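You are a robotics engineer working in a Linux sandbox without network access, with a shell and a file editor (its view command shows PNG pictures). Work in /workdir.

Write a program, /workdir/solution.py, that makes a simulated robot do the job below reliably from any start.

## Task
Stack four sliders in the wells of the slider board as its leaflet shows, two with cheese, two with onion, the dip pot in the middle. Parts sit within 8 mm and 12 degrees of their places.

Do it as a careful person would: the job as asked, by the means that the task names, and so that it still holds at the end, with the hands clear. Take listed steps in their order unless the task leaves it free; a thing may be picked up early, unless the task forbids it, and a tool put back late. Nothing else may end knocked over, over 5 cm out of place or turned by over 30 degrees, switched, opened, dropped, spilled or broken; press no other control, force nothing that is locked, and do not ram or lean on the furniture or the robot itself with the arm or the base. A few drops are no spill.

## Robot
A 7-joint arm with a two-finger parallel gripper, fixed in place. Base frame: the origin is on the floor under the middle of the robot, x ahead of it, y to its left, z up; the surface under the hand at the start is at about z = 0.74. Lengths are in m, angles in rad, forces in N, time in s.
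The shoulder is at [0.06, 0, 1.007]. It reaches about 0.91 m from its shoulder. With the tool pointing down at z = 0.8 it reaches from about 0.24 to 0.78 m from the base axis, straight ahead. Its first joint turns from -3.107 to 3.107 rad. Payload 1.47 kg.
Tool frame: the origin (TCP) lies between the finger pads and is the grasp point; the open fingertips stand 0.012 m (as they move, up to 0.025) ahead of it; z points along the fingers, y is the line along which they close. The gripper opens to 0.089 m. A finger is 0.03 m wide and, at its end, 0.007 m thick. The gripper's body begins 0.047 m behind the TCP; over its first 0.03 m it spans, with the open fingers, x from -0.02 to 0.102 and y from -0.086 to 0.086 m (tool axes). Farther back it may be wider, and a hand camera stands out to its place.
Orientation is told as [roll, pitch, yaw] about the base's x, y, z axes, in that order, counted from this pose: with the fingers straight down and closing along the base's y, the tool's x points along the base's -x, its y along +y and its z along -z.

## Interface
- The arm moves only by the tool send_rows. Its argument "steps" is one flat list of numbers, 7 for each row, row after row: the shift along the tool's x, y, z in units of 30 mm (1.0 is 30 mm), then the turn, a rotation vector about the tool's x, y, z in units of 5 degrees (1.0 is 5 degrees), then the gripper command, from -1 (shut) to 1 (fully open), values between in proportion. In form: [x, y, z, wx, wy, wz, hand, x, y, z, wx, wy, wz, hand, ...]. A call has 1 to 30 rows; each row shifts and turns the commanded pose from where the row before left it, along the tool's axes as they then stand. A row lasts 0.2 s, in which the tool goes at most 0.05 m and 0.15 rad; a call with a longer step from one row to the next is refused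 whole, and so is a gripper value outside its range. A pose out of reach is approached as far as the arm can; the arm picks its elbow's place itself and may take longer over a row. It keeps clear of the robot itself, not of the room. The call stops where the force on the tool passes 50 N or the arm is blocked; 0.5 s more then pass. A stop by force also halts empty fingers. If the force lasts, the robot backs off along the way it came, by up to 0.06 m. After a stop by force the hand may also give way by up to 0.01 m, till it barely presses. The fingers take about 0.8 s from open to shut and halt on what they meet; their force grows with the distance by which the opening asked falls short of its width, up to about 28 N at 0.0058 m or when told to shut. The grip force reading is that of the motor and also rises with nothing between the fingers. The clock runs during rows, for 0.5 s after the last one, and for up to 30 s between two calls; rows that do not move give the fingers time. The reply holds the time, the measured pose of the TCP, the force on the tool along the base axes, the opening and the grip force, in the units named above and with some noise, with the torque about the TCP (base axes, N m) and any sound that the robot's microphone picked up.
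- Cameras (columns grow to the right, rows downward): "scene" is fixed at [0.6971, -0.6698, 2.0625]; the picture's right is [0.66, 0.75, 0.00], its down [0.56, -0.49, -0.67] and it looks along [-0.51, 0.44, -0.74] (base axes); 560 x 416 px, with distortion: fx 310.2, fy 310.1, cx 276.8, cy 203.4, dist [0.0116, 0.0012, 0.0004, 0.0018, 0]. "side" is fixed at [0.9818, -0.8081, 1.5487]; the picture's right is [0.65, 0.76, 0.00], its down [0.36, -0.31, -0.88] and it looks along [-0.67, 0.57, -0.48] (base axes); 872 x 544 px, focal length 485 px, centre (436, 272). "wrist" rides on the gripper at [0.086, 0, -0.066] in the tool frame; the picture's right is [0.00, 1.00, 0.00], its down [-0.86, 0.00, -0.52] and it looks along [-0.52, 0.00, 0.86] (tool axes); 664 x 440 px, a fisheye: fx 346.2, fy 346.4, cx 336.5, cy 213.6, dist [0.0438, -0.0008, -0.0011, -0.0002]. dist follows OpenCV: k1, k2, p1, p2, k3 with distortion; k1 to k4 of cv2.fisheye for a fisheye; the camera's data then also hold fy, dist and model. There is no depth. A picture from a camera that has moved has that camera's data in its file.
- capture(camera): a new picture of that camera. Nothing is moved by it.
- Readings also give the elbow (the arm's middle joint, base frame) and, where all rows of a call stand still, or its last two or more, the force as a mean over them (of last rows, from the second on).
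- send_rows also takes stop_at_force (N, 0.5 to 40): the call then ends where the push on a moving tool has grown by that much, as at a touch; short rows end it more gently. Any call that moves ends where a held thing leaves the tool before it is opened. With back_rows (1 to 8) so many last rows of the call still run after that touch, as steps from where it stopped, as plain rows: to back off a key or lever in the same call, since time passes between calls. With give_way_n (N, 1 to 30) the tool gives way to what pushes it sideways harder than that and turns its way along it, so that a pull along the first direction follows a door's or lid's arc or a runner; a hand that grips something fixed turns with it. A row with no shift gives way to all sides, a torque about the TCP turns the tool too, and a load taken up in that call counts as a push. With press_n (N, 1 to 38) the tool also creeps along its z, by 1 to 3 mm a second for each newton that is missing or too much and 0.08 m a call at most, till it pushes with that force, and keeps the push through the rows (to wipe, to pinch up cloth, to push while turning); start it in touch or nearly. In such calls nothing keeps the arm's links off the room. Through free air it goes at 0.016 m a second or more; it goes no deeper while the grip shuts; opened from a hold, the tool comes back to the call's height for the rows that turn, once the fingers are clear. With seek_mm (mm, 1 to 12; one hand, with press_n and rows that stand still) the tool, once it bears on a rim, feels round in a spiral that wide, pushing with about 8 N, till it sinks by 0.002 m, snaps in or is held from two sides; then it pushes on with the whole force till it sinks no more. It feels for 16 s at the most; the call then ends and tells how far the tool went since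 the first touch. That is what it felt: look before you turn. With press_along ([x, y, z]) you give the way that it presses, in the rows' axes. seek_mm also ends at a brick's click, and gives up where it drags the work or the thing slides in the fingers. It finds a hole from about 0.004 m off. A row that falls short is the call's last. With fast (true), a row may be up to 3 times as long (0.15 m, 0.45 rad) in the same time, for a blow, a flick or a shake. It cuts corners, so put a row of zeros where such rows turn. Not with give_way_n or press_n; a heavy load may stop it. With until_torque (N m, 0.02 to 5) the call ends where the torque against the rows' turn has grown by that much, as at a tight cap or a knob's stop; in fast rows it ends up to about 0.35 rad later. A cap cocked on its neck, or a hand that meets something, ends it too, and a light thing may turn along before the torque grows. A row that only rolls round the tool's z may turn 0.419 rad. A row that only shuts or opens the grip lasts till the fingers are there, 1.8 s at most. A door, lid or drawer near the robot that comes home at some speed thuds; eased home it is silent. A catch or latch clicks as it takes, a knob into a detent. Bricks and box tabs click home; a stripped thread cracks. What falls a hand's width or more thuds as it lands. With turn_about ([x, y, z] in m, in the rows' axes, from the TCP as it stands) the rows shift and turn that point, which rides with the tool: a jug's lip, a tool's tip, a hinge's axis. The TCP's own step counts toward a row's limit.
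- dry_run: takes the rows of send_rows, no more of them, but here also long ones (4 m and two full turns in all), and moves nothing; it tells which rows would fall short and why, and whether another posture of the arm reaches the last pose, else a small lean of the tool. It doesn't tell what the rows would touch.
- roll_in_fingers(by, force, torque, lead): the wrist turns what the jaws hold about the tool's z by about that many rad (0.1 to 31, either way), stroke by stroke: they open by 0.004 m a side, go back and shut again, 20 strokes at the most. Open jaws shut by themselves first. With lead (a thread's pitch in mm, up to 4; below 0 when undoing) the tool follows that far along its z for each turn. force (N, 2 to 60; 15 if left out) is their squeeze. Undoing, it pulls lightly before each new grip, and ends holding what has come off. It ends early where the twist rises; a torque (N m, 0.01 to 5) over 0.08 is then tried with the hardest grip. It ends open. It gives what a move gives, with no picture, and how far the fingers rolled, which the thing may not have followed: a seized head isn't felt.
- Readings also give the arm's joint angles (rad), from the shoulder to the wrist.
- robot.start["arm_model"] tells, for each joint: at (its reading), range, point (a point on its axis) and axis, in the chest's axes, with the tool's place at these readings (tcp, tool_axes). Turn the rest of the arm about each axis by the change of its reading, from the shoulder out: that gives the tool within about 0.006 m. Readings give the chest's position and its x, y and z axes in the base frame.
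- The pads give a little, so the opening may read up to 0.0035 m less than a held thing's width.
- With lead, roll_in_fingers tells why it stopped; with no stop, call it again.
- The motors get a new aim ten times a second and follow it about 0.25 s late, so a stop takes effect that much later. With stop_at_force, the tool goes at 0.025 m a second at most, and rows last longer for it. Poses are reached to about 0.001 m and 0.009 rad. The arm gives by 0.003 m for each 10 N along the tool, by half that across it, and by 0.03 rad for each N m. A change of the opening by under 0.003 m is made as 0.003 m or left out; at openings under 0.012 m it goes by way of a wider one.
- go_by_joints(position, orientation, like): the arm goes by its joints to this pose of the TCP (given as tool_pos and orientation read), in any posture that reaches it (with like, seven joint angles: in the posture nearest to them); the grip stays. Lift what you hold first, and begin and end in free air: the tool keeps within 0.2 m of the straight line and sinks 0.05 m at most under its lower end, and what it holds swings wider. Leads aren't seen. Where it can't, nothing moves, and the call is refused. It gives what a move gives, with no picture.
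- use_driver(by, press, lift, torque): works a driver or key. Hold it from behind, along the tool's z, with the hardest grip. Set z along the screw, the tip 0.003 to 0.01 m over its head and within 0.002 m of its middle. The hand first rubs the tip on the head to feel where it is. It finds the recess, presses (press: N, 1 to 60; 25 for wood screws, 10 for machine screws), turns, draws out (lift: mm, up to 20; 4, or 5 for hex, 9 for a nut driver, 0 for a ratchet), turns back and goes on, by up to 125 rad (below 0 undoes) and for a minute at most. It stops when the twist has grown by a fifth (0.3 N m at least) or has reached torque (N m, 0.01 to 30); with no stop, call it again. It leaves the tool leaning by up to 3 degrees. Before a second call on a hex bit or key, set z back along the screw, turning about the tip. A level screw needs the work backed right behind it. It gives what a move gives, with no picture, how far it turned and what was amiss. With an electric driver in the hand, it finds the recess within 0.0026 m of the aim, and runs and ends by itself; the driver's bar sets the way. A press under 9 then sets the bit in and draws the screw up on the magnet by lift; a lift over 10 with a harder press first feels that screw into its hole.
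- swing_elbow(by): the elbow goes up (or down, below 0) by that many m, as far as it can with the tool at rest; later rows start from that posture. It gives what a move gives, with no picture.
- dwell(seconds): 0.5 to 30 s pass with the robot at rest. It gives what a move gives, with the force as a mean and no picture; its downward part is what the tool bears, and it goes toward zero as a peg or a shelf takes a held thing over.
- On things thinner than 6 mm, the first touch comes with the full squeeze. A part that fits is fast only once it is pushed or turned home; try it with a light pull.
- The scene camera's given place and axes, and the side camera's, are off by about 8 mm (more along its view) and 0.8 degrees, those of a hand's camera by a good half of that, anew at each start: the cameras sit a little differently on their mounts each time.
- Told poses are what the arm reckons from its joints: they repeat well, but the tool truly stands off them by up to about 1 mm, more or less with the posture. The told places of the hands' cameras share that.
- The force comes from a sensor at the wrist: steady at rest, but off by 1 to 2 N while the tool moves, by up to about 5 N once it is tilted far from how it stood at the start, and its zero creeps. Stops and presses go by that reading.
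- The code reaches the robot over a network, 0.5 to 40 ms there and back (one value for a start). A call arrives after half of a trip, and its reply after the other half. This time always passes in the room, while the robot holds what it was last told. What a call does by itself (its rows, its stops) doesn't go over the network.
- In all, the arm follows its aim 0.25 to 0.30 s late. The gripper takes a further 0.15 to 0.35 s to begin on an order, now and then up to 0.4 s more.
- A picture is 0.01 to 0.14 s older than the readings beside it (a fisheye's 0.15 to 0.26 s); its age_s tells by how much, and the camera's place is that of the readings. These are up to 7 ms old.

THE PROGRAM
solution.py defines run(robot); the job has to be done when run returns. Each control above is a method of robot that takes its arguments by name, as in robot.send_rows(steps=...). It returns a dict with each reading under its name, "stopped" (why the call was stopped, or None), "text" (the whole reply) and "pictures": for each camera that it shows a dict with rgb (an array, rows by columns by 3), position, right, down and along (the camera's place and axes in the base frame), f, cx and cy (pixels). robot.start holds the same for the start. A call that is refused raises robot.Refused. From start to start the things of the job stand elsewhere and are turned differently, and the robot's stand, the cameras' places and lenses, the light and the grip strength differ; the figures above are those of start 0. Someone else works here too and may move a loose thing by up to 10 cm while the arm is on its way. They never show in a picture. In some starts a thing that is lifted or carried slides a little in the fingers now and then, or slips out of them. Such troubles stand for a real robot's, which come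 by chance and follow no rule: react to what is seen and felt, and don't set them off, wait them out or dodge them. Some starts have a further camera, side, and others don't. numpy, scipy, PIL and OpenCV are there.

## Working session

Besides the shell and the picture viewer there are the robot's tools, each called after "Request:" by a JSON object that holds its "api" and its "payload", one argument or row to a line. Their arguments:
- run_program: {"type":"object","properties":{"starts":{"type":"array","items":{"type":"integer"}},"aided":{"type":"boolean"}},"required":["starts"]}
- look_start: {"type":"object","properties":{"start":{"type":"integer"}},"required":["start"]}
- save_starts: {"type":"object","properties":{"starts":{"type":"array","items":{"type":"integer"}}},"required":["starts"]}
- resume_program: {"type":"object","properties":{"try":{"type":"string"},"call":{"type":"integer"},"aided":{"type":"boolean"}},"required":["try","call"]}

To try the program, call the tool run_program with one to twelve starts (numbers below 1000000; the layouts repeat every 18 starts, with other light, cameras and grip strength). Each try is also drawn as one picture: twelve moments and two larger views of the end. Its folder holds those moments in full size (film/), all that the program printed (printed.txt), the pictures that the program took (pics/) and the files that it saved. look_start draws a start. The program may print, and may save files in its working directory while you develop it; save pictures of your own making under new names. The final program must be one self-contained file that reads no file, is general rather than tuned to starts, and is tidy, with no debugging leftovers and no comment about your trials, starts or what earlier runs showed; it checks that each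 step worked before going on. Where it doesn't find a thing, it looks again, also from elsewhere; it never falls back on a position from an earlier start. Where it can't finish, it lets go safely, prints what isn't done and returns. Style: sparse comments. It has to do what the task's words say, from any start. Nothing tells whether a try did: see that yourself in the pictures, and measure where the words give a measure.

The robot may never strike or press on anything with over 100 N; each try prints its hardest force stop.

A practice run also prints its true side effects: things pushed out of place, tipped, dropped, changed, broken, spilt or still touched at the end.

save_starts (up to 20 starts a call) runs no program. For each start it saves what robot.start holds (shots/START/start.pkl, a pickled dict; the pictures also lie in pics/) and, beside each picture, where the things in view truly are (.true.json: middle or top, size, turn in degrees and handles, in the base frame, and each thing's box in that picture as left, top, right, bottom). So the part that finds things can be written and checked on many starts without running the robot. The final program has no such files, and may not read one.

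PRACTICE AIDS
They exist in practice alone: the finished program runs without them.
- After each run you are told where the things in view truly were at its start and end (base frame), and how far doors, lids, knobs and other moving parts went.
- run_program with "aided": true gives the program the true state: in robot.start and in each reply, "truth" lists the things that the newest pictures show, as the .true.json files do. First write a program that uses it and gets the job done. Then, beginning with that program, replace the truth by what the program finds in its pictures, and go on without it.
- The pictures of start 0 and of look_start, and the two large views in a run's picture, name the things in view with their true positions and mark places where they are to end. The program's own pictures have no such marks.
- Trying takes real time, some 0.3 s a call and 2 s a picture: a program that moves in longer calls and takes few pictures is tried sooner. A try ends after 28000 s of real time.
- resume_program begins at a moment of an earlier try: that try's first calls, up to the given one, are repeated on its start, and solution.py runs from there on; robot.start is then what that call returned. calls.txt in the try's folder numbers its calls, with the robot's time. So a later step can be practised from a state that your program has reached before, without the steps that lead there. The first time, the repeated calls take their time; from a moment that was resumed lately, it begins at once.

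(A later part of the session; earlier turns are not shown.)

```bash
cd /workdir && cat > ev3.sh <<'E'
#!/bin/bash
# events of a run
grep -E "${3:-PICK|PLAN.*False|follow None|PRINT|DROP [a-z]|REST|PLACED|NOTSIT|Error|File}" runs/$1/trace.txt | grep -v "again: DROP" | sed -E 's/(PLACED \([-0-9, ]*\) \w+).*/\1/' | cut -c1-${2:-110}
E
./ev3.sh 037_start3 | head -70
```

```text
  44.2 PICK pot [156.0, 320.1, 740.6] lean 0.0 sup 0.97 ERR [-1.0, 0.1, 0.6] tilt 0
  72.4 DROP pot [0.29  0.408 0.749] d -41 h 0.773
  89.7 PICK pot [289.6, 407.9, 757.3] lean 0.0 sup 0.96 ERR [-0.4, -0.1, 0.3] tilt 0
 113.8 PLACED (0, 0) pot
 116.6 PICK base [247.9, 586.6, 744.7] lean 0.0 sup 0.92 ERR [-0.1, -1.4, 0.7] tilt 0
 133.2 DROP base [0.294 0.54  0.746] d 14 h 0.798
 149.6 PICK base [293.5, 539.9, 752.2] lean 13.7 sup 0.86 ERR [-0.6, -0.5, -1.1] tilt 15
 179.8 PLACED (1, 1) base
 182.4 PICK base [187.0, 530.9, 743.1] lean 0.0 sup 0.80 ERR [-1.0, -0.1, -0.9] tilt 0
 210.2 PLACED (1, -1) base
 212.8 PICK base [126.0, 474.3, 743.0] lean 0.0 sup 0.88 ERR [-1.0, -0.7, -1.0] tilt 0
 241.7 PLACED (-1, -1) base
 244.5 PICK base [64.9, 418.8, 744.1] lean 0.0 sup 0.88 ERR [-1.1, -0.2, 0.1] tilt 0
 263.5 DROP base [0.247 0.441 0.751] d -29 h 0.798
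 282.9 PICK patty [430.5, 299.8, 744.4] lean 0.0 sup 0.97 ERR [-0.5, -0.2, 0.4] tilt 0
 300.3 DROP patty [0.404 0.359 0.751] d 15 h 0.798
 316.6 PICK patty [410.4, 355.1, 750.7] lean 13.0 sup 0.92 ERR [-1.5, -0.1, -0.4] tilt 15
 355.1 PLACED (1, 1) patty
 357.9 PICK patty [252.0, 288.0, 740.4] lean 0.0 sup 0.96 ERR [-1.0, 0.0, 0.4] tilt 0
 375.5 DROP patty [0.322 0.352 0.753] d -30 h 0.798
 392.9 NOTSIT (-1, -1) 1
 392.9 PICK patty [320.8, 351.2, 768.9] lean 0.0 sup 0.87 ERR [-1.2, 0.2, 0.9] tilt 0
 407.4 DROP patty [0.322 0.356 0.769] d -34 h 0.798
 424.2 NOTSIT (-1, -1) 1
 424.2 PICK patty [325.2, 356.8, 775.9] lean 6.0 sup 0.62 ERR [3.0, 0.1, 7.8] tilt 0
 453.7 PLACED (-1, -1) patty
 456.4 PICK patty [319.3, 192.7, 744.7] lean 0.0 sup 0.92 ERR [-0.7, 0.7, 0.7] tilt 0
 473.5 DROP patty [0.291 0.305 0.755] d 23 h 0.798
 490.2 PICK patty [325.8, 361.1, 757.7] lean 0.0 sup 0.63 ERR [1.8, -1.9, -10.3] tilt 0
 520.5 PLACED (1, -1) patty
 523.3 follow None patty [323.2, 362.0, 767.9] lean 0.0 sup 0.00 ERR [33.2, 58.0, 19.9] tilt 20
 523.3 NOTSIT (-1, -1) 1
 528.8 follow None patty [323.2, 362.0, 767.9] lean 0.0 sup 0.00 ERR [33.2, 58.0, 19.9] tilt 20
 528.8 NOTSIT (-1, -1) 1
 528.8 follow None patty [323.2, 362.0, 767.9] lean 0.0 sup 0.00 ERR [33.2, 58.0, 19.9] tilt 20
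 528.8 NOTSIT (-1, -1) 1
 534.9 PICK patty [291.4, 306.1, 749.2] lean 21.5 sup 0.95 ERR [-0.6, 0.4, 0.7] tilt 20
 567.4 PLACED (-1, 1) patty
 570.2 PICK patty [510.3, 165.7, 740.9] lean 0.0 sup 0.88 ERR [-1.7, 1.7, 0.9] tilt 0
 599.9 PLACED (-1, -1) patty
 602.7 PICK onion [553.0, 314.9, 750.0] lean 0.0 sup 0.92 ERR [57.0, 59.9, 1.5] tilt 0
 619.8 DROP onion [0.444 0.412 0.766] d -0 h 0.798
 634.4 PICK onion [447.5, 415.1, 758.8] lean 49.2 sup 0.88 ERR [-46.8, 158.1, 9.1] tilt 0
 634.4 PLAN twist 89 tilt 31 rel -18 roll 4 seats False gap 7.3
 650.3 PRINT Trying again: the onion leans too far and has to be set down first.
 650.3 REST [0.431 0.3   0.745] lean 20
 680.6 PICK onion [429.4, 304.3, 744.4] lean 0.0 sup 0.94 ERR [-68.6, 47.3, -4.1] tilt 0
 711.4 PLACED (1, 1) onion
 714.1 PICK onion [496.7, 257.1, 749.3] lean 0.0 sup 0.91 ERR [-1.3, 0.1, 0.8] tilt 0
 740.9 PLACED (1, -1) onion
 743.7 PICK cheese [437.7, 198.4, 748.4] lean 0.0 sup 0.94 ERR [-1.3, -0.6, -0.1] tilt 0 dyaw -0.1
 762.7 DROP cheese [0.384 0.272 0.759] d 70 h 0.798
 777.0 PICK cheese [383.7, 272.5, 744.2] lean 0.0 sup 0.98 ERR [-0.3, 0.5, 0.7] tilt 0 dyaw 0.3
 806.2 PLACED (-1, 1) cheese
 809.8 PICK cheese [379.4, 140.7, 748.7] lean 0.0 sup 0.89 ERR [-0.6, 0.7, 0.2] tilt 0 dyaw -0.4
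 827.4 DROP cheese [0.333 0.326 0.777] d -5 h 0.798
 842.8 PICK cheese [360.9, 300.5, 747.5] lean 17.5 sup 0.93 ERR [-0.6, 0.0, -0.1] tilt 160 dyaw 0.1
 873.0 PLACED (-1, -1) cheese
 875.1 PICK top [189.3, 649.5, 743.0] lean 0.0 sup 0.99 ERR [59.3, 56.5, -0.5] tilt 0
 896.1 DROP top [0.307 0.527 0.769] d -4 h 0.805
 910.4 PICK top [129.4, 592.5, 744.1] lean 0.0 sup 0.97 ERR [-0.6, -0.5, 0.6] tilt 0
 939.0 PLACED (1, -1) top
 941.7 PICK top [78.4, 535.5, 752.4] lean 4.7 sup 0.98 ERR [7.5, -2.1, 8.8] tilt 0
 961.3 DROP top [0.137 0.489 0.755] d 79 h 0.803
 977.3 PICK top [134.9, 488.3, 744.0] lean 0.0 sup 0.96 ERR [-1.1, -0.7, 0.5] tilt 0
1006.0 PLACED (-1, -1) top
1008.8 PICK top [7.9, 479.2, 743.8] lean 0.0 sup 0.97 ERR [-1.1, -0.8, 0.3] tilt 0
1028.6 DROP top [0.275 0.503 0.78 ] d -2 h 0.805
1043.5 PICK top [273.4, 502.5, 756.7] lean 0.0 sup 0.93 ERR [-0.6, -0.5, 0.2] tilt 0
1059.3 DROP top [0.272 0.499 0.759] d -4 h 0.805
```

```bash
cd /workdir && ./ev3.sh 037_start3 | tail -n +71; echo; ./ev3.sh 037_start0 | tail -42; ./ev3.sh 037_start6
```

```text
1076.2 PICK top [272.6, 499.6, 756.7] lean 0.0 sup 0.92 ERR [-1.4, -0.4, 0.2] tilt 0
1102.4 PLACED (-1, 1) top
1123.5 PICK top [259.4, 442.7, 764.2] lean 26.0 sup 0.71 ERR [4.9, 2.9, -23.6] tilt 0
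1133.7 follow None top [259.0, 443.9, 766.0] lean 25.9 sup 0.53 ERR [4.6, 4.0, -21.8] tilt 0
1133.7 PRINT Trying again: the bun top is no longer where it was seen.
1162.6 PICK top [259.7, 442.9, 760.1] lean 6.7 sup 0.63 ERR [2.9, -0.2, -26.5] tilt 0
1194.1 PLACED (1, 1) top
1197.7 follow None top [337.7, 508.1, 788.9] lean 0.0 sup 0.00 ERR [0.7, 0.1, -34.6] tilt 0
1197.7 NOTSIT (1, 1) 3
1204.8 follow None top [257.5, 441.9, 786.9] lean 0.0 sup 0.00 ERR [-67.5, 79.9, 0.4] tilt 0
1204.8 NOTSIT (-1, 1) 3
1211.5 follow None top [257.5, 441.9, 786.9] lean 0.0 sup 0.00 ERR [-67.5, 79.9, 0.4] tilt 0
1211.5 NOTSIT (-1, 1) 3
1211.5 follow None top [257.5, 441.9, 786.9] lean 0.0 sup 0.00 ERR [-67.5, 79.9, 0.4] tilt 0
1211.5 NOTSIT (-1, 1) 3
1338.3 PRINT Stopping: no bun top was found.
1338.3 PRINT Not done: 1 x bun top

 246.1 PICK base [268.7, 541.6, 742.7] lean 0.0 sup 0.94 ERR [-2.3, -0.4, -1.3] tilt 0
 263.3 DROP base [0.345 0.563 0.747] d 21 h 0.798
 283.7 PICK base [345.4, 562.6, 750.8] lean 15.7 sup 0.84 ERR [-0.1, -0.8, 0.5] tilt 17
 314.8 PLACED (1, 1) base
 317.1 PICK base [215.1, 479.9, 744.7] lean 0.0 sup 0.91 ERR [0.1, -0.1, 0.7] tilt 0
 346.7 PLACED (-1, 1) base
 349.3 PICK patty [596.0, 380.9, 745.4] lean 0.0 sup 0.97 ERR [-1.0, -0.1, 1.4] tilt 0
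 367.1 DROP patty [0.559 0.444 0.752] d 33 h 0.798
 387.7 PICK patty [558.1, 442.1, 744.9] lean 0.0 sup 0.84 ERR [0.1, -0.9, 0.9] tilt 10
 421.4 PLACED (-1, 1) patty
 424.8 PICK patty [343.2, 345.5, 741.8] lean 0.0 sup 0.96 ERR [-0.8, 0.5, 1.8] tilt 0
 453.7 PLACED (1, 1) patty
 456.1 PICK patty [474.3, 268.2, 744.5] lean 0.0 sup 0.95 ERR [-0.7, -0.8, 0.5] tilt 0
 486.4 PLACED (1, -1) patty
 488.8 PICK patty [416.5, 208.6, 744.3] lean 0.0 sup 0.97 ERR [-0.5, -0.4, 0.3] tilt 0
 517.9 DROP patty [0.441 0.333 0.757] d 68 h 0.798
 537.0 PICK patty [439.3, 334.7, 741.4] lean 0.0 sup 0.88 ERR [0.3, -0.3, 1.4] tilt 0
 567.1 PLACED (-1, -1) patty
 569.7 PICK onion [649.9, 328.2, 750.0] lean 0.0 sup 0.91 ERR [57.9, 58.2, 1.5] tilt 0
 588.6 DROP onion [0.558 0.464 0.766] d 18 h 0.798
 602.8 PICK onion [558.9, 463.5, 750.0] lean 20.1 sup 0.77 ERR [-32.2, 192.7, 1.3] tilt 0
 635.6 PLACED (1, 1) onion
 638.6 PICK onion [591.7, 269.4, 751.3] lean 0.0 sup 0.96 ERR [-0.3, -0.6, 2.8] tilt 0
 667.7 PLACED (1, -1) onion
 670.1 PICK cheese [534.3, 210.1, 750.1] lean 0.0 sup 0.94 ERR [0.3, 0.1, 1.6] tilt 0 dyaw -0.2
 688.1 DROP cheese [0.451 0.395 0.769] d 10 h 0.798
 702.8 PICK cheese [450.5, 392.0, 751.4] lean 24.6 sup 0.85 ERR [-0.1, 0.3, 1.7] tilt 27 dyaw -0.0
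 719.6 DROP cheese [0.451 0.392 0.751] d 13 h 0.798
 733.9 PICK cheese [450.1, 391.7, 750.4] lean 23.5 sup 0.86 ERR [0.4, 0.0, 0.7] tilt 27 dyaw 0.5
 759.7 PLACED (-1, -1) cheese
 762.4 PICK cheese [477.4, 152.7, 752.9] lean 0.0 sup 0.93 ERR [1.4, 1.7, 4.4] tilt 0 dyaw -0.4
 791.3 PLACED (-1, 1) cheese
 794.0 PICK top [321.9, 730.9, 743.1] lean 0.0 sup 0.98 ERR [58.9, 70.9, -0.4] tilt 0
 813.7 DROP top [0.439 0.619 0.769] d -4 h 0.805
 828.5 PICK top [261.3, 659.5, 742.3] lean 0.0 sup 0.99 ERR [-1.7, -0.5, -1.2] tilt 0
 859.8 PLACED (1, -1) top
 862.9 PICK top [165.1, 568.3, 743.1] lean 0.0 sup 0.99 ERR [-1.9, 0.3, -0.4] tilt 0
 894.8 PLACED (1, 1) top
 897.2 PICK top [246.3, 383.1, 741.0] lean 0.0 sup 0.97 ERR [-0.7, 0.1, 1.5] tilt 0
 925.6 PLACED (-1, -1) top
1037.1 PRINT Stopping: no bun top was found.
1037.1 PRINT Not done: 1 x bun top
  46.2 PICK pot [214.7, 383.1, 739.1] lean 0.0 sup 0.95 ERR [-0.3, 0.1, -0.9] tilt 0
  74.7 DROP pot [0.277 0.453 0.745] d 8 h 0.773
 224.8 PRINT Stopping: no dip pot was found.
 224.8 PRINT Not done: 1 x dip pot, 4 x bun base, 4 x patty, 2 x onion, 2 x cheese, 4 x bun top
```

```bash
cd /workdir; ls; wc -l src/*.py; cat build.sh; ls -d tries/* 2>/dev/null | tail -20
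```

```text
bak
base.py
bs.py
build.sh
cal.pkl
chk.py
cs.py
data.py
dev.py
es.py
ev.pkl
ev.py
ev2.py
ev3.sh
fn.py
fnv.py
g1.py
g2.py
gs.py
hs.py
lf.py
lp.py
m2.py
m3.py
mo.py
mos.py
ob.py
pics
rp.py
runs
sc.py
shots
solution.py
src
st0.py
st1.py
st2.py
start0
sv.py
t1.py
t2.py
t3.py
t4.py
t5.py
t6.py
t7.py
t8.py
tr.sh
ts.py
v
wb.py
x1.py
x2.py
x3.py
x4.py
x5.py
x6.py
  127 src/a_vision.py
  197 src/b_fit.py
  160 src/c_find.py
  142 src/d_arm.py
  478 src/e_job.py
 1104 total
#!/bin/bash
cd /workdir; cat src/?_*.py > solution.py; [ "$1" = final ] || sed "s/DROPRATE/${1:-0}/" dev.py >> solution.py; python -c "import ast;ast.parse(open('solution.py').read())" && wc -l solution.py
```

```bash
cd /workdir; cat src/a_vision.py src/b_fit.py
```

```text
"""Stack four sliders and the dip pot on the slider board, guided by the wrist camera and by touch."""
import copy
from collections import Counter

import cv2
import numpy as np
from scipy.spatial.transform import Rotation

TABLE = 0.74
MM = 0.001


def turn(vector):
    return cv2.Rodrigues(np.asarray(vector, float))[0]


def about_z(angle):
    return turn([0, 0, angle])


def unit(angle):
    return np.stack([np.cos(angle), np.sin(angle), 0 * np.asarray(angle)], -1)


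def wrap(angle, period=2 * np.pi):
    return (angle + period / 2) % period - period / 2


def yaw_of(rotation):
    return np.arctan2(rotation[1, 0] - rotation[0, 1], rotation[0, 0] + rotation[1, 1])


def tip_length(opening):
    """How far the fingertips stand ahead of the TCP."""
    return np.sqrt(0.055 ** 2 - (opening / 2 - 0.0089) ** 2) - 0.0297


def table_grey(rgb):
    """Samples of the coolest colour that covers much of the picture."""
    samples = cv2.blur(rgb, (5, 5))[::3, ::3].reshape(-1, 3) + 1
    lit = (samples.max(1) < 250) & (samples.min(1) > 50)
    samples = samples[lit] if lit.mean() > 0.05 else samples
    warmth = samples[:, 0] / samples[:, 2]
    return samples[warmth < 1.17 * np.percentile(warmth, 12)]


class Eye:
    """The wrist camera's mount on the tool: as it is told, and its error."""

    def __init__(self, picture, position, rotation):
        axes = np.array([picture['right'], picture['down'], picture['along']]).T
        self.place = rotation.T @ (picture['position'] - position)
        self.axes = Rotation.from_matrix(rotation.T @ axes).as_matrix()
        self.error = np.zeros(6)


class View:
    """A picture as brightness, redness and yellowness, with the table's grey at (1, 0, 0)."""

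    def __init__(self, picture, eye=None, position=None, rotation=None, opening=None, cast=None):
        self.picture, self.eye, self.position, self.rotation = picture, eye, position, rotation
        rgb = np.asarray(picture['rgb'], np.float32)
        grey = table_grey(rgb)
        self.cast = np.median(grey / grey[:, 1:2], 0) if cast is None else cast
        balanced = rgb / (self.cast * np.median(grey[:, 1])).astype(np.float32)
        # An overexposed channel is taken to be no darker than the others, so that white stays white.
        balanced += np.clip((rgb - 246) / 6, 0, 1) * (balanced.max(-1, keepdims=True) - balanced)
        r, g, b = np.moveaxis(balanced, -1, 0)
        self.image = cv2.GaussianBlur(np.dstack([(r + g + b) / 3, r - g, g - b]), (0, 0), 0.8)
        self.glare = 240 / np.median(grey[:, 1]) / self.cast
        self.free = np.ones(rgb.shape[:2], np.uint8)
        self.free[:3] = self.free[-3:] = self.free[:, :3] = self.free[:, -3:] = 0
        if eye is not None:
            self.mask_gripper(opening)

    def camera(self):
        if self.eye is None:
            p = self.picture
            return np.array(p['position']), np.array([p['right'], p['down'], p['along']]).T
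        eye = self.eye
        return (self.position + self.rotation @ (eye.place + eye.error[:3]),
                self.rotation @ turn(eye.error[3:]) @ eye.axes)

    def project(self, points):
        place, axes = self.camera()
        p = self.picture
        x, y, z = np.moveaxis((points - place) @ axes, -1, 0)
        r = np.hypot(x, y) + 1e-9
        a = np.arctan2(r, z)
        if self.eye is None:
            a = np.tan(np.minimum(a, 1.4))
        else:
            a = a * np.polyval([*p['dist'][3::-1], 1], np.minimum(a, 1.5) ** 2)
        return np.stack([p['cx'] + p['f'] * a * x / r, p['cy'] + p.get('fy', p['f']) * a * y / r], -1)

    def mask_gripper(self, opening):
        self.free[-len(self.free) // 12:] = 0
        tip, half = tip_length(opening), opening / 2
        for side in (-1, 1):
            for ys, zs in (((0, 0.012), (tip - 0.01, tip + 0.002)), ((0, 0.019), (tip - 0.05, tip - 0.008)),
                           ((-0.004, 0.034), (tip - 0.07, tip - 0.04)), ((0.01, 0.06), (-0.06, -0.04))):
                box = [[x, side * (half + y), z] for x in (-0.017, 0.017) for y in ys for z in zs]
                self.mask(self.position + np.array(box) @ self.rotation.T)

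    def mask(self, points):
        cv2.fillConvexPoly(self.free, cv2.convexHull(np.round(self.project(points)).astype(np.int32)), 0)

    def without(self, things):
        view = copy.copy(self)
        view.free = self.free.copy()
        for thing in things:
            view.mask(thing.world(thing.outline(self, whole=True)[0] * [1.08, 1.08, 1]))
        return view

    def read(self, pixels):
        """The colours at these pixels, and whether they can be seen."""
        flat = np.float32(pixels).reshape(-1, pixels.shape[-2], 2)
        colours = cv2.remap(self.image, flat, None, cv2.INTER_LINEAR, borderMode=cv2.BORDER_REPLICATE)
        seen = cv2.remap(self.free, flat, None, cv2.INTER_NEAREST)
        return colours.reshape(*pixels.shape[:-1], 3), seen.reshape(pixels.shape[:-1]) > 0

    def plan(self, centre, half, z, step):
        """The picture as seen from above on a level plane: points, colours, seen."""
        ticks = np.arange(-half, half + step / 2, step)
        x, y = np.meshgrid(centre[0] + ticks, centre[1] + ticks)
        points = np.dstack([x, y, np.full_like(x, z)])
        return (points, *self.read(self.project(points)))


# Shapes are (radius, height) profiles in mm; for squares the radius is half the side.
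SHAPES = {
    'board': [(90, 17)],
    'pot': [(16.5, 0), (18, 30)],
    'base': [(25, 0), (27.3, 4), (27.9, 11), (27.3, 16)],
    'patty': [(26, 0), (27.5, 3), (27.8, 11), (25.9, 14)],
    'cheese': [(21.7, 0), (21.8, 5)],
    'onion': [(24.3, 0), (24.7, 7)],
    'top': [(27, 0), (28.1, 3), (28.1, 7), (27.5, 11.5), (25, 16), (20.5, 19.7), (14.5, 22.6), (7, 24.4), (1, 25)],
}
SQUARE = ('board', 'cheese')
# Edges within the outline: radius, height, and how the colour changes outward.
RINGS = {
    'pot': [(14.7, 30, (1, 0, 0)), (17.9, 30, (-1, 0, 0))],
    'base': [(25.8, 16, (-0.7, 0.7, 0))],
    'onion': [(22.75, 7, (-1, 0, 0))],
    'cheese': [(21.8, 5, (0, 0, -1))],
}
WEIGHTS = np.array([0.5, 1, 1], np.float32)


class Thing:
    """A thing's pose: x, y, z of its foot, its lean about x and y, and its yaw."""

    def __init__(self, kind, foot, yaw=0.0):
        self.kind, self.pose = kind, np.array([*foot, 0, 0, yaw], float)
        self.profile = np.array(SHAPES[kind]) * MM
        self.radius, self.height = self.profile.max(0)
        self.support = 0.0

    def copy(self):
        other = Thing(self.kind, self.foot)
        other.pose, other.support = self.pose.copy(), self.support
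        return other

    @property
    def foot(self):
        return self.pose[:3]

    @property
    def middle(self):
        return self.foot + self.tilt[:, 2] * self.height / 2

    @property
    def top(self):
        return self.foot + self.tilt[:, 2] * self.height

    @property
    def peak(self):
        return self.top[2] + self.radius * np.sin(self.lean)

    @property
    def lean(self):
        return np.hypot(*self.pose[3:5])

    @property
    def tilt(self):
        return turn([*self.pose[3:5], 0])

    @property
    def rotation(self):
        return self.tilt @ about_z(self.pose[5])

    def moved(self, rotation, pivot, goal):
        """The thing once it is turned about the pivot, and the pivot is taken to the goal."""
        other, rotated = self.copy(), rotation @ self.rotation
        yaw = yaw_of(rotated)
        lean = Rotation.from_matrix(rotated @ about_z(-yaw)).as_rotvec()
        other.pose[:] = *(goal + rotation @ (self.foot - pivot)), *lean[:2], yaw
        return other

    def world(self, points):
        return self.foot + np.asarray(points) @ self.rotation.T

    def distance(self, points):
        """How far points lie outside the thing, as seen from above."""
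        local = (np.asarray(points) - self.middle) @ about_z(self.pose[5])[:, :2]
        if self.kind not in SQUARE:
            return np.linalg.norm(local, axis=-1) - self.radius
        beyond = abs(local) - self.radius
        return np.linalg.norm(np.maximum(beyond, 0), axis=-1) + np.minimum(beyond.max(-1), 0)

    def coincides(self, other):
        apart = other.middle - self.middle
        return self.kind == other.kind and np.hypot(*apart[:2]) < 0.02 and abs(apart[2]) < max(0.6 * self.height, 0.006)

    def outline(self, view, whole=False):
        """Points of the visible edges in the thing's frame, their outward ways and colour changes."""
        camera = (view.camera()[0] - self.foot) @ self.rotation
        if self.kind in SQUARE:
            count = 24 if self.kind == 'board' else 14
            out = np.repeat(unit(np.arange(4) * np.pi / 2), count, 0)
            slide = np.cross([0, 0, 1], out) * np.tile(np.linspace(-0.9, 0.9, count), 4)[:, None] * self.radius
        else:
            out = unit(np.arange(60) * np.pi / 30)
            slide = 0 * out
        radii, heights = self.profile.T
        reach = (radii - (out @ camera)[:, None]) / np.maximum(camera[2] - heights, 0.01)
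        radii, heights = self.profile[reach.argmax(1)].T
        points = [out * radii[:, None] + slide + np.outer(heights, [0, 0, 1])]
        changes = [0 * out]
        for radius, height, change in RINGS.get(self.kind, []):
            points.append((out * radius + [0, 0, height]) * MM + slide)
            changes.append(0 * out + change)
        if self.kind == 'pot' and not whole:
            points, changes = points[1:], changes[1:]
        return np.vstack(points), np.vstack([out] * len(points)), np.vstack(changes)


def edge_strength(view, pixels, normals, changes):
    outer, seen_outer = view.read(pixels + normals)
    inner, seen_inner = view.read(pixels - normals)
    step = outer - inner
    strength = np.where(changes.any(-1), np.maximum((step * changes).sum(-1), 0) * 0.5,
                        np.linalg.norm(step * WEIGHTS, axis=-1))
    return strength, 0.3 + (outer[..., 0] + inner[..., 0]) * 0.35, seen_outer & seen_inner


def edge_lines(thing, view):
    points, out, changes = thing.outline(view)
    pixels = view.project(thing.world(points))
    along = view.project(thing.world(points + np.cross([0, 0, MM], out))) - pixels
    normals = along[:, ::-1] * [-1, 1] / np.linalg.norm(along, axis=1, keepdims=True)
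    return points, pixels, normals, changes


def find_edges(thing, view, width):
    """The edge nearest to each outline point, within so many pixels."""
    points, pixels, normals, changes = edge_lines(thing, view)
    offsets = np.arange(-width, width + 0.1, 0.5)
    strength, light, seen = edge_strength(view, pixels[:, None] + offsets[:, None] * normals[:, None],
                                          normals[:, None], changes[:, None])
    strength /= light.mean(1, keepdims=True)
    left, middle, right = strength[:, :-2], strength[:, 1:-1], strength[:, 2:]
    peaks = (middle >= left) & (middle > right)
    best = (peaks * middle * np.exp(-(offsets[1:-1] / width) ** 2)).argmax(1)
    rows = np.arange(len(best))
    left, middle, right = left[rows, best], middle[rows, best], right[rows, best]
    offset = offsets[1:-1][best] + 0.25 * (left - right) / np.minimum(left - 2 * middle + right, -1e-9)
    seen = seen.all(1)
    weight = (seen & peaks[rows, best]) * np.clip((middle - 0.02) / 0.05, 0, 1)
    offset = np.where(weight > 0, offset, 0)
    return points, pixels + offset[:, None] * normals, normals, weight, seen


def adjust(things, views, spread, eye=None, widths=(5, 3, 2.5)):
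    """Fit the poses, and with an eye its mount too, to the edges; spread is how far each may stray."""
    states = [thing.pose for thing in things] + ([eye.error] if eye else [])
    spread = np.concatenate([np.ravel(spread), [0.01] * 3 + [0.012] * 3 if eye else []])
    prior = np.concatenate(states)
    free = np.flatnonzero(spread)

    def put(values):
        for state, part in zip(states, values.reshape(-1, 6)):
            state[:] = part

    def misses():
        return [((view.project(thing.world(points)) - pixels) * normals).sum(1)
                for thing, view, (points, pixels, normals, _, _) in pairs]

    for width in widths:
        pairs = [(thing, view, find_edges(thing, view, width)) for thing in things for view in views]
        weight = np.concatenate([edges[3] for _, _, edges in pairs])
        values, miss, slopes = np.concatenate(states), np.concatenate(misses()), []
        for index in free:
            put(values + 1e-5 * (np.arange(len(values)) == index))
            slopes.append((np.concatenate(misses()) - miss) / 1e-5 * spread[index])
        slopes, strayed, step = np.array(slopes).T, (values - prior)[free] / spread[free], np.zeros(len(free))
        for scale in (width / 2, width / 3, 0.7, 0.7):
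            weighted = slopes.T * weight * 0.3 / (1 + ((miss + slopes @ step) / scale) ** 2)
            step = -np.linalg.solve(weighted @ slopes + np.eye(len(free)), weighted @ miss + strayed)
        values[free] += step * spread[free]
        put(values)
    for thing in things:
        marks = [(edges[3] * np.exp(-(miss / 2) ** 2), edges[4])
                 for (other, _, edges), miss in zip(pairs, misses()) if other is thing]
        hits, seen = np.concatenate(marks, 1)
        thing.support = hits.sum() / max(seen.sum(), (0.15 if thing.kind == 'board' else 0.5) * len(seen) / len(views))


def slide_onto(thing, view, reach, turns=(0,), axes=((1, 0, 0), (0, 1, 0))):
    """Shift the thing along these axes to where its outline lies best on edges."""
    ticks = np.linspace(-reach, reach, 2 * min(int(reach / (0.8 * MM)), 15) + 1)
    shifts = np.stack(np.meshgrid(*[ticks] * len(axes)), -1).reshape(-1, len(axes)) @ np.array(axes)
    start, best = thing.pose.copy(), (-1, None)
    for angle in turns:
        thing.pose[5] = start[5] + angle
        points, _, normals, changes = edge_lines(thing, view)
        pixels = view.project(thing.world(points) + shifts[:, None])
        strength, light, seen = edge_strength(view, pixels, normals, changes)
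        scores = np.where(seen, strength / (strength + 0.1 * light), 0.15).mean(1)
        if scores.max() > best[0]:
            best = scores.max(), thing.pose + [*shifts[scores.argmax()], 0, 0, 0]
    thing.pose[:] = best[1]
    return best[0]
```

```bash
cd /workdir; cat src/c_find.py src/d_arm.py
```

```text
# Hue in degrees, saturation and brightness, each from and to.
COLOURS = {
    'board': ((17, 37), (0.2, 0.65), (0.3, 1.1)),
    'pot': ((-15, 14), (0.4, 9), (0.08, 1.1)),
    'base': ((52, 120), (0.14, 0.45), (0.5, 9)),
    'patty': ((8, 34), (0.13, 0.6), (0.1, 0.68)),
    'cheese': ((53, 90), (0.44, 1.2), (0.3, 9)),
    'onion': ((-75, 5), (0.04, 0.5), (0.45, 9)),
    'top': ((32, 52), (0.48, 1.0), (0.28, 1.4)),
}
# The same where the red is overexposed.
GLARING = {
    'base': ((52, 100), (0.04, 0.45), (0, 9)),
    'cheese': ((66, 100), (0.4, 1.2), (0, 9)),
    'onion': ((-75, 10), (0.025, 0.5), (0, 9)),
    'top': ((32, 68), (0.42, 1.0), (0, 9)),
}


def coloured(colours, kind, view, lenient=False):
    light, red, yellow = np.moveaxis(colours, -1, 0)
    values = np.degrees(np.arctan2(yellow, red)), np.hypot(red, yellow) / np.maximum(light, 0.05), light

    def within(ranges):
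        if lenient:
            ranges = np.multiply(ranges, [[1, 1], [0.85, 1.25], [0.5, 1.15]]) + [[-4, 4], [0, 0], [0, 0]]
        return np.all([(low <= value) & (value <= high) for value, (low, high) in zip(values, ranges)], 0)

    glaring = light + (2 * red + yellow) / 3 > view.glare[0]
    return within(COLOURS[kind]) | glaring & within(GLARING.get(kind, COLOURS[kind]))


def face(thing, view, lenient=False):
    """Which shares of the thing's upper face can be seen, and have its colour."""
    x, y = np.meshgrid(*[np.linspace(-0.7, 0.7, 28) * thing.radius * (0.8 if thing.kind == 'pot' else 1)] * 2)
    height = thing.height * (0.85 if thing.kind in ('top', 'pot') else 1)
    colours, seen = view.read(view.project(thing.world(np.dstack([x, y, 0 * x + height]))))
    right = np.float32(coloured(cv2.blur(colours, (5, 5)), thing.kind, view, lenient))
    light, middle = colours[..., 0], np.s_[11:17, 11:17]
    if thing.kind in ('base', 'onion'):
        right = np.maximum(right, (light > view.glare.max()) * (1 if lenient else 0.5))
    if not lenient and thing.kind != 'pot' and seen[middle].all() and light[middle].mean() < 0.6 * np.median(light):
        return seen.mean(), 0.0  # A ring, not a disc.
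    return seen.mean(), right[seen].sum() / max(seen.sum(), 1)


def mean_under(kernel, image, seen):
    kernel = np.float32(kernel / kernel.sum())
    share = cv2.filter2D(np.float32(seen), -1, kernel, borderType=cv2.BORDER_CONSTANT)
    total = cv2.filter2D(np.float32(image * seen[..., None]), -1, kernel, borderType=cv2.BORDER_CONSTANT)
    return total / np.maximum(share, 0.05)[..., None], share


def spot_board(view):
    """The best brown square of the board's size within the arm's reach, or None."""
    step, best = 0.005, (0.4, None)
    board = Thing('board', [0, 0, TABLE])
    points, colours, seen = view.plan([0, 0], 0.9, TABLE + board.height, step)
    wood = np.float32(coloured(colours, 'board', view) & seen)
    x, y = np.meshgrid(*[np.arange(-31, 32) * step] * 2)
    for yaw in np.radians(np.arange(0, 90, 5)):
        size = np.maximum(abs(x * np.cos(yaw) + y * np.sin(yaw)), abs(y * np.cos(yaw) - x * np.sin(yaw)))
        inside, around = size < board.radius, (size > board.radius) & (size < board.radius + 0.02)
        scores = cv2.filter2D(wood, -1, np.float32(inside / inside.sum() - around / around.sum()))
        if scores.max() > best[0]:
            best = scores.max(), Thing('board', [*points.reshape(-1, 3)[scores.argmax(), :2], TABLE], yaw)
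    return best[1]


def spot_parts(view, kinds):
    """Blots of a part's colour and size that stand out from their ground: kind and a point on the line of sight."""
    step = 0.002
    points, colours, seen = view.plan(view.camera()[0], 0.34, TABLE + 0.017, step)
    smooth = cv2.GaussianBlur(colours, (0, 0), 1.2)
    distance = np.hypot(*np.meshgrid(*[np.arange(-22, 23) * step] * 2))
    for kind in kinds:
        radius = Thing(kind, [0, 0, 0]).radius * (0.85 if kind == 'pot' else 1)
        layers = np.dstack([colours, coloured(smooth, kind, view)])
        inner, share = mean_under(distance < 0.85 * radius, layers, seen)
        outer, _ = mean_under(abs(distance / radius - 1.3) < 0.15, layers, seen)
        contrast = np.linalg.norm((inner - outer)[..., :3] * WEIGHTS, axis=-1)
        apart = inner[..., 3] - outer[..., 3] > 0.4
        if kind == 'patty':
            apart |= inner[..., 0] < 0.75 * outer[..., 0]
        scores = np.float32((share > 0.8) * (inner[..., 3] > 0.55) * inner[..., 3] * contrast)
        for point in points[apart & (scores > 0.04) & (scores == cv2.dilate(scores, np.ones((15, 15))))]:
            yield kind, point


def freedom(kind, across, height, lean=0.0):
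    return [across, across, height, lean, lean, 0.15 * (kind in SQUARE)]


def is_there(thing, views, expected=False):
    """Whether edges and colour bear the thing out; less is asked of one that is expected there."""
    seen, right = np.array([face(thing, view, expected) for view in views]).T
    enough = 0.6 if thing.kind == 'board' else 0.47 if expected else 0.62
    return thing.support > enough and seen @ right > 0.55 * max(seen.sum(), 0.1)


def follow(thing, view, reach, height=0.003, lean=0.0):
    """The thing as this view shows it, if it is within reach of where it is expected."""
    guesses = thing.copy(), thing.copy()
    slide_onto(guesses[0], view, reach, np.radians([-10, -5, 0, 5, 10]) if thing.kind == 'cheese' else [0])
    for guess in guesses:
        adjust([guess], [view], freedom(thing.kind, 0.003, height, lean))
    best = max(guesses, key=lambda guess: guess.support)
    return best if is_there(best, [view], expected=True) else None


def settle_pose(thing, views, height, widths=(5, 3, 2.5)):
    """Fit a part to several views; it is taken to lie level unless it clearly leans."""
    leaning = thing.copy()
    adjust([leaning], views, freedom(thing.kind, 0.005, height, 0.15), widths=(8, 6, *widths))
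    level = Thing(thing.kind, thing.top - [0, 0, thing.height], thing.pose[5])
    adjust([level], views, freedom(thing.kind, 0.005, height), widths=widths)
    return leaning if leaning.lean > 0.08 and leaning.support > level.support + 0.06 else level


def fit_blot(kind, point, view, views, board, leans, count):
    """The part that best explains a blot, of those tried along its line of sight; or None."""
    camera, guesses, fits = view.camera()[0], [], []
    for level in (0.004, 0.015, 0.028, 0.042, 0.055) if board.distance(point) < 0.05 else (0.004, 0.015):
        for lean in leans:
            thing = Thing(kind, [0, 0, TABLE + level])
            thing.pose[3:5] = lean[:2]
            upper = thing.world([0, 0, 0.7 * thing.height])
            thing.foot[:] += camera + (point - camera) * (camera[2] - upper[2]) / (camera[2] - point[2]) - upper
            turns = np.radians(np.arange(0, 90, 15 if thing.lean else 7.5)) if kind == 'cheese' else [0]
            score = slide_onto(thing, view, 0.009, turns)
            if score > 0.4 and face(thing, view)[1] > 0.5:
                guesses.append((score, thing))
    for _, thing in sorted(guesses, key=lambda guess: -guess[0])[:count]:
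        showing = [other for other in views if face(thing, other)[0] > 0.8
                   and np.linalg.norm((other.camera()[0] - thing.foot)[:2]) < 0.3]
        showing = sorted(showing, key=lambda other: np.linalg.norm(other.camera()[0] - thing.foot))[:3]
        # On the board a part may lie at any height, and it takes two views to tell which.
        if len(showing) > (board.distance(thing.foot) < 0 or thing.lean > 0):
            thing = settle_pose(thing, showing, 0.008, (6, 4, 3, 2.5))
            if is_there(thing, showing) and thing.foot[2] - 0.8 * thing.radius * thing.lean > TABLE - 0.006:
                fits.append(thing)
    return max(fits, key=lambda fit: fit.support, default=None)


def find_parts(views, kinds, board):
    found = []
    blots = [(view, *blot) for view in views for blot in spot_parts(view, kinds)]
    blots.sort(key=lambda blot: np.linalg.norm(blot[2] - blot[0].camera()[0]))
    leaning = [lean * unit(angle) for lean in (0.35, 0.7) for angle in np.arange(8) * np.pi / 4]
    for leans, count, within in (([np.zeros(2)], 3, 1), (leaning, 10, 0.05)):
        for view, kind, point in blots:
            known = [view.project(other.top) for other in found if other.kind == kind]
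            if board.distance(point) > within or any(np.linalg.norm(at - view.project(point)) < 15 for at in known):
                continue
            thing = fit_blot(kind, point, view, views, board, leans, count)
            if thing and not any(map(thing.coincides, found)):
                found.append(thing)
    return found


SHOULDER = np.array([0.06, 0, 1.007])
FLIP = np.diag([1.0, -1, -1])
UP = np.array([0, 0, 1.0])
WIDEST = 0.0887
TRAVEL = TABLE + 0.14


class Setback(Exception):
    pass


def azimuth(point):
    return np.arctan2(point[1] - SHOULDER[1], point[0] - SHOULDER[0])


def facing(heading, tilt):
    """The tool with its camera toward the heading and its fingers leaning that way by tilt."""
    return about_z(heading) @ FLIP @ turn([0, tilt, 0])


def twist_of(position, rotation):
    return wrap(yaw_of(rotation @ FLIP) - azimuth(position))


def within_reach(position, rotation):
    wrist = position - 0.247 * rotation[:, 2] - SHOULDER
    along = wrist @ rotation[:, 2]
    return np.hypot(along, np.sqrt(wrist @ wrist - along ** 2) - 0.076) < 0.635


class Arm:
    def __init__(self, robot):
        self.robot, self.hand = robot, 1.0
        self.note(robot.start)
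        self.aim, self.aim_axes = self.position, self.rotation

    def note(self, reply):
        self.position = np.array(reply['tool_pos'], float)
        self.rotation = Rotation.from_euler('xyz', reply['orientation']).as_matrix() @ np.diag([-1.0, 1, -1])
        self.width, self.squeeze, self.joints = reply['grip_width'], reply['gripper_force'], reply['joint angles']
        return reply.get('stopped')

    def send(self, rows, **options):
        for first in range(0, len(rows), 30):
            steps = [float(value) for row in rows[first:first + 30] for value in row]
            try:
                stopped = self.note(self.robot.send_rows(steps=steps, **options))
            except self.robot.Refused as refusal:
                return str(refusal)
            if stopped:
                return stopped

    def wait(self, seconds=0.5):
        self.note(self.robot.dwell(seconds=seconds))

    def move(self, position, rotation=None, step=0.04, touch=None):
        """Go straight to a pose, never turning the wrist through its end stop. Tells why it stopped, if so."""
        rotation = self.aim_axes if rotation is None else rotation
        shift = position - self.aim
        twist = wrap(twist_of(self.aim, self.aim_axes) + self.joints[6]) - self.joints[6]
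        spin = wrap(azimuth(position) - azimuth(self.aim)) + twist_of(position, rotation) - twist
        rest = Rotation.from_matrix(about_z(-spin) @ rotation @ self.aim_axes.T).as_rotvec()
        count = int(max(np.linalg.norm(shift) / step, (abs(spin) + np.linalg.norm(rest)) / 0.135)) + 1
        rows, axes = [], self.aim_axes
        for share in np.arange(1, count + 1) / count:
            following = about_z(spin * share) @ turn(rest * share) @ self.aim_axes
            angles = Rotation.from_matrix(axes.T @ following).as_rotvec()
            rows.append([*axes.T @ shift / count / 0.03, *np.degrees(angles) / 5, self.hand])
            axes = following
        stopped = self.send(rows, **({'stop_at_force': touch} if touch else {}))
        # The joints move in steps, so a reading tells only roughly where the arm now aims.
        trust = 1 if stopped or np.linalg.norm(self.position - position) > 0.004 else 0.5
        self.aim = position + trust * (self.position - position)
        self.aim_axes = turn(trust * Rotation.from_matrix(self.rotation @ rotation.T).as_rotvec()) @ rotation
        return stopped

    def go(self, position, rotation=None, **options):
        stopped = self.move(position, rotation, **options)
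        if stopped or np.linalg.norm(self.position - position) > 0.008:
            raise Setback(f'the arm was held up ({stopped})')

    def rise(self, height=TRAVEL):
        if self.position[2] < height - 0.005:
            self.go(np.array([*self.position[:2], height]), step=0.025)

    def unwind(self):
        """With the upper arm upright, the first and third joints drift apart; set them back in free air."""
        heading = float(azimuth(self.position))
        position = SHOULDER + 0.4 * unit(heading)
        if stopped := self.move(position, facing(heading, 0)):
            raise Setback(f'the arm was held up ({stopped})')
        try:
            self.note(self.robot.go_by_joints(position=position.tolist(), orientation=[0, 0, wrap(heading + np.pi)],
                                              like=[heading, -0.3, 0, 2.2, 0, 1.2, 0]))
        except self.robot.Refused:
            return
        self.aim, self.aim_axes = self.position, self.rotation

    def travel(self, position, rotation):
        """Take the empty hand over the things on the table, and round the robot's own column."""
        self.rise()
        if abs(self.joints[2]) > 0.7 or abs(self.joints[6]) > 2.5 or abs(self.joints[0] - azimuth(self.position)) > 1.2:
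            self.unwind()
        while abs(wrap(azimuth(position) - azimuth(self.position))) > 1.2:
            swing = about_z(0.8 * np.sign(wrap(azimuth(position) - azimuth(self.position))))
            self.go(SHOULDER + swing @ (self.position - SHOULDER), swing @ self.rotation)
        self.go(np.array([*position[:2], max(position[2], TRAVEL)]), rotation)

    def open_to(self, width):
        self.hand = min(2 * width / WIDEST - 1, 1)

    def release(self, width):
        self.open_to(width)
        self.send([[0] * 6 + [self.hand]])
        for _ in range(6):
            self.wait()
            if self.width > min(width, WIDEST) - 0.003:
                return
        raise Setback('the fingers did not open')

    def settle_grip(self):
        steady = 0
        for _ in range(12):
            width, squeeze = self.width, self.squeeze
            self.wait()
            steady = steady + 1 if abs(self.width - width) < 0.0007 and abs(self.squeeze - squeeze) < 2 else 0
            if steady >= (2 if 1.5 < self.squeeze < 8 else 4):
                return

    def close(self, width):
        """Close gently; a grip that comes out hard is taken anew."""
        openings = np.linspace((self.hand + 1) * WIDEST / 2, width, 5)
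        for attempt in range(3):
            if attempt:
                self.release(openings[0])
            self.open_to(width)
            self.send([[0] * 6 + [2 * opening / WIDEST - 1] for opening in openings[1:]])
            self.settle_grip()
            if self.squeeze < 14:
                return
```

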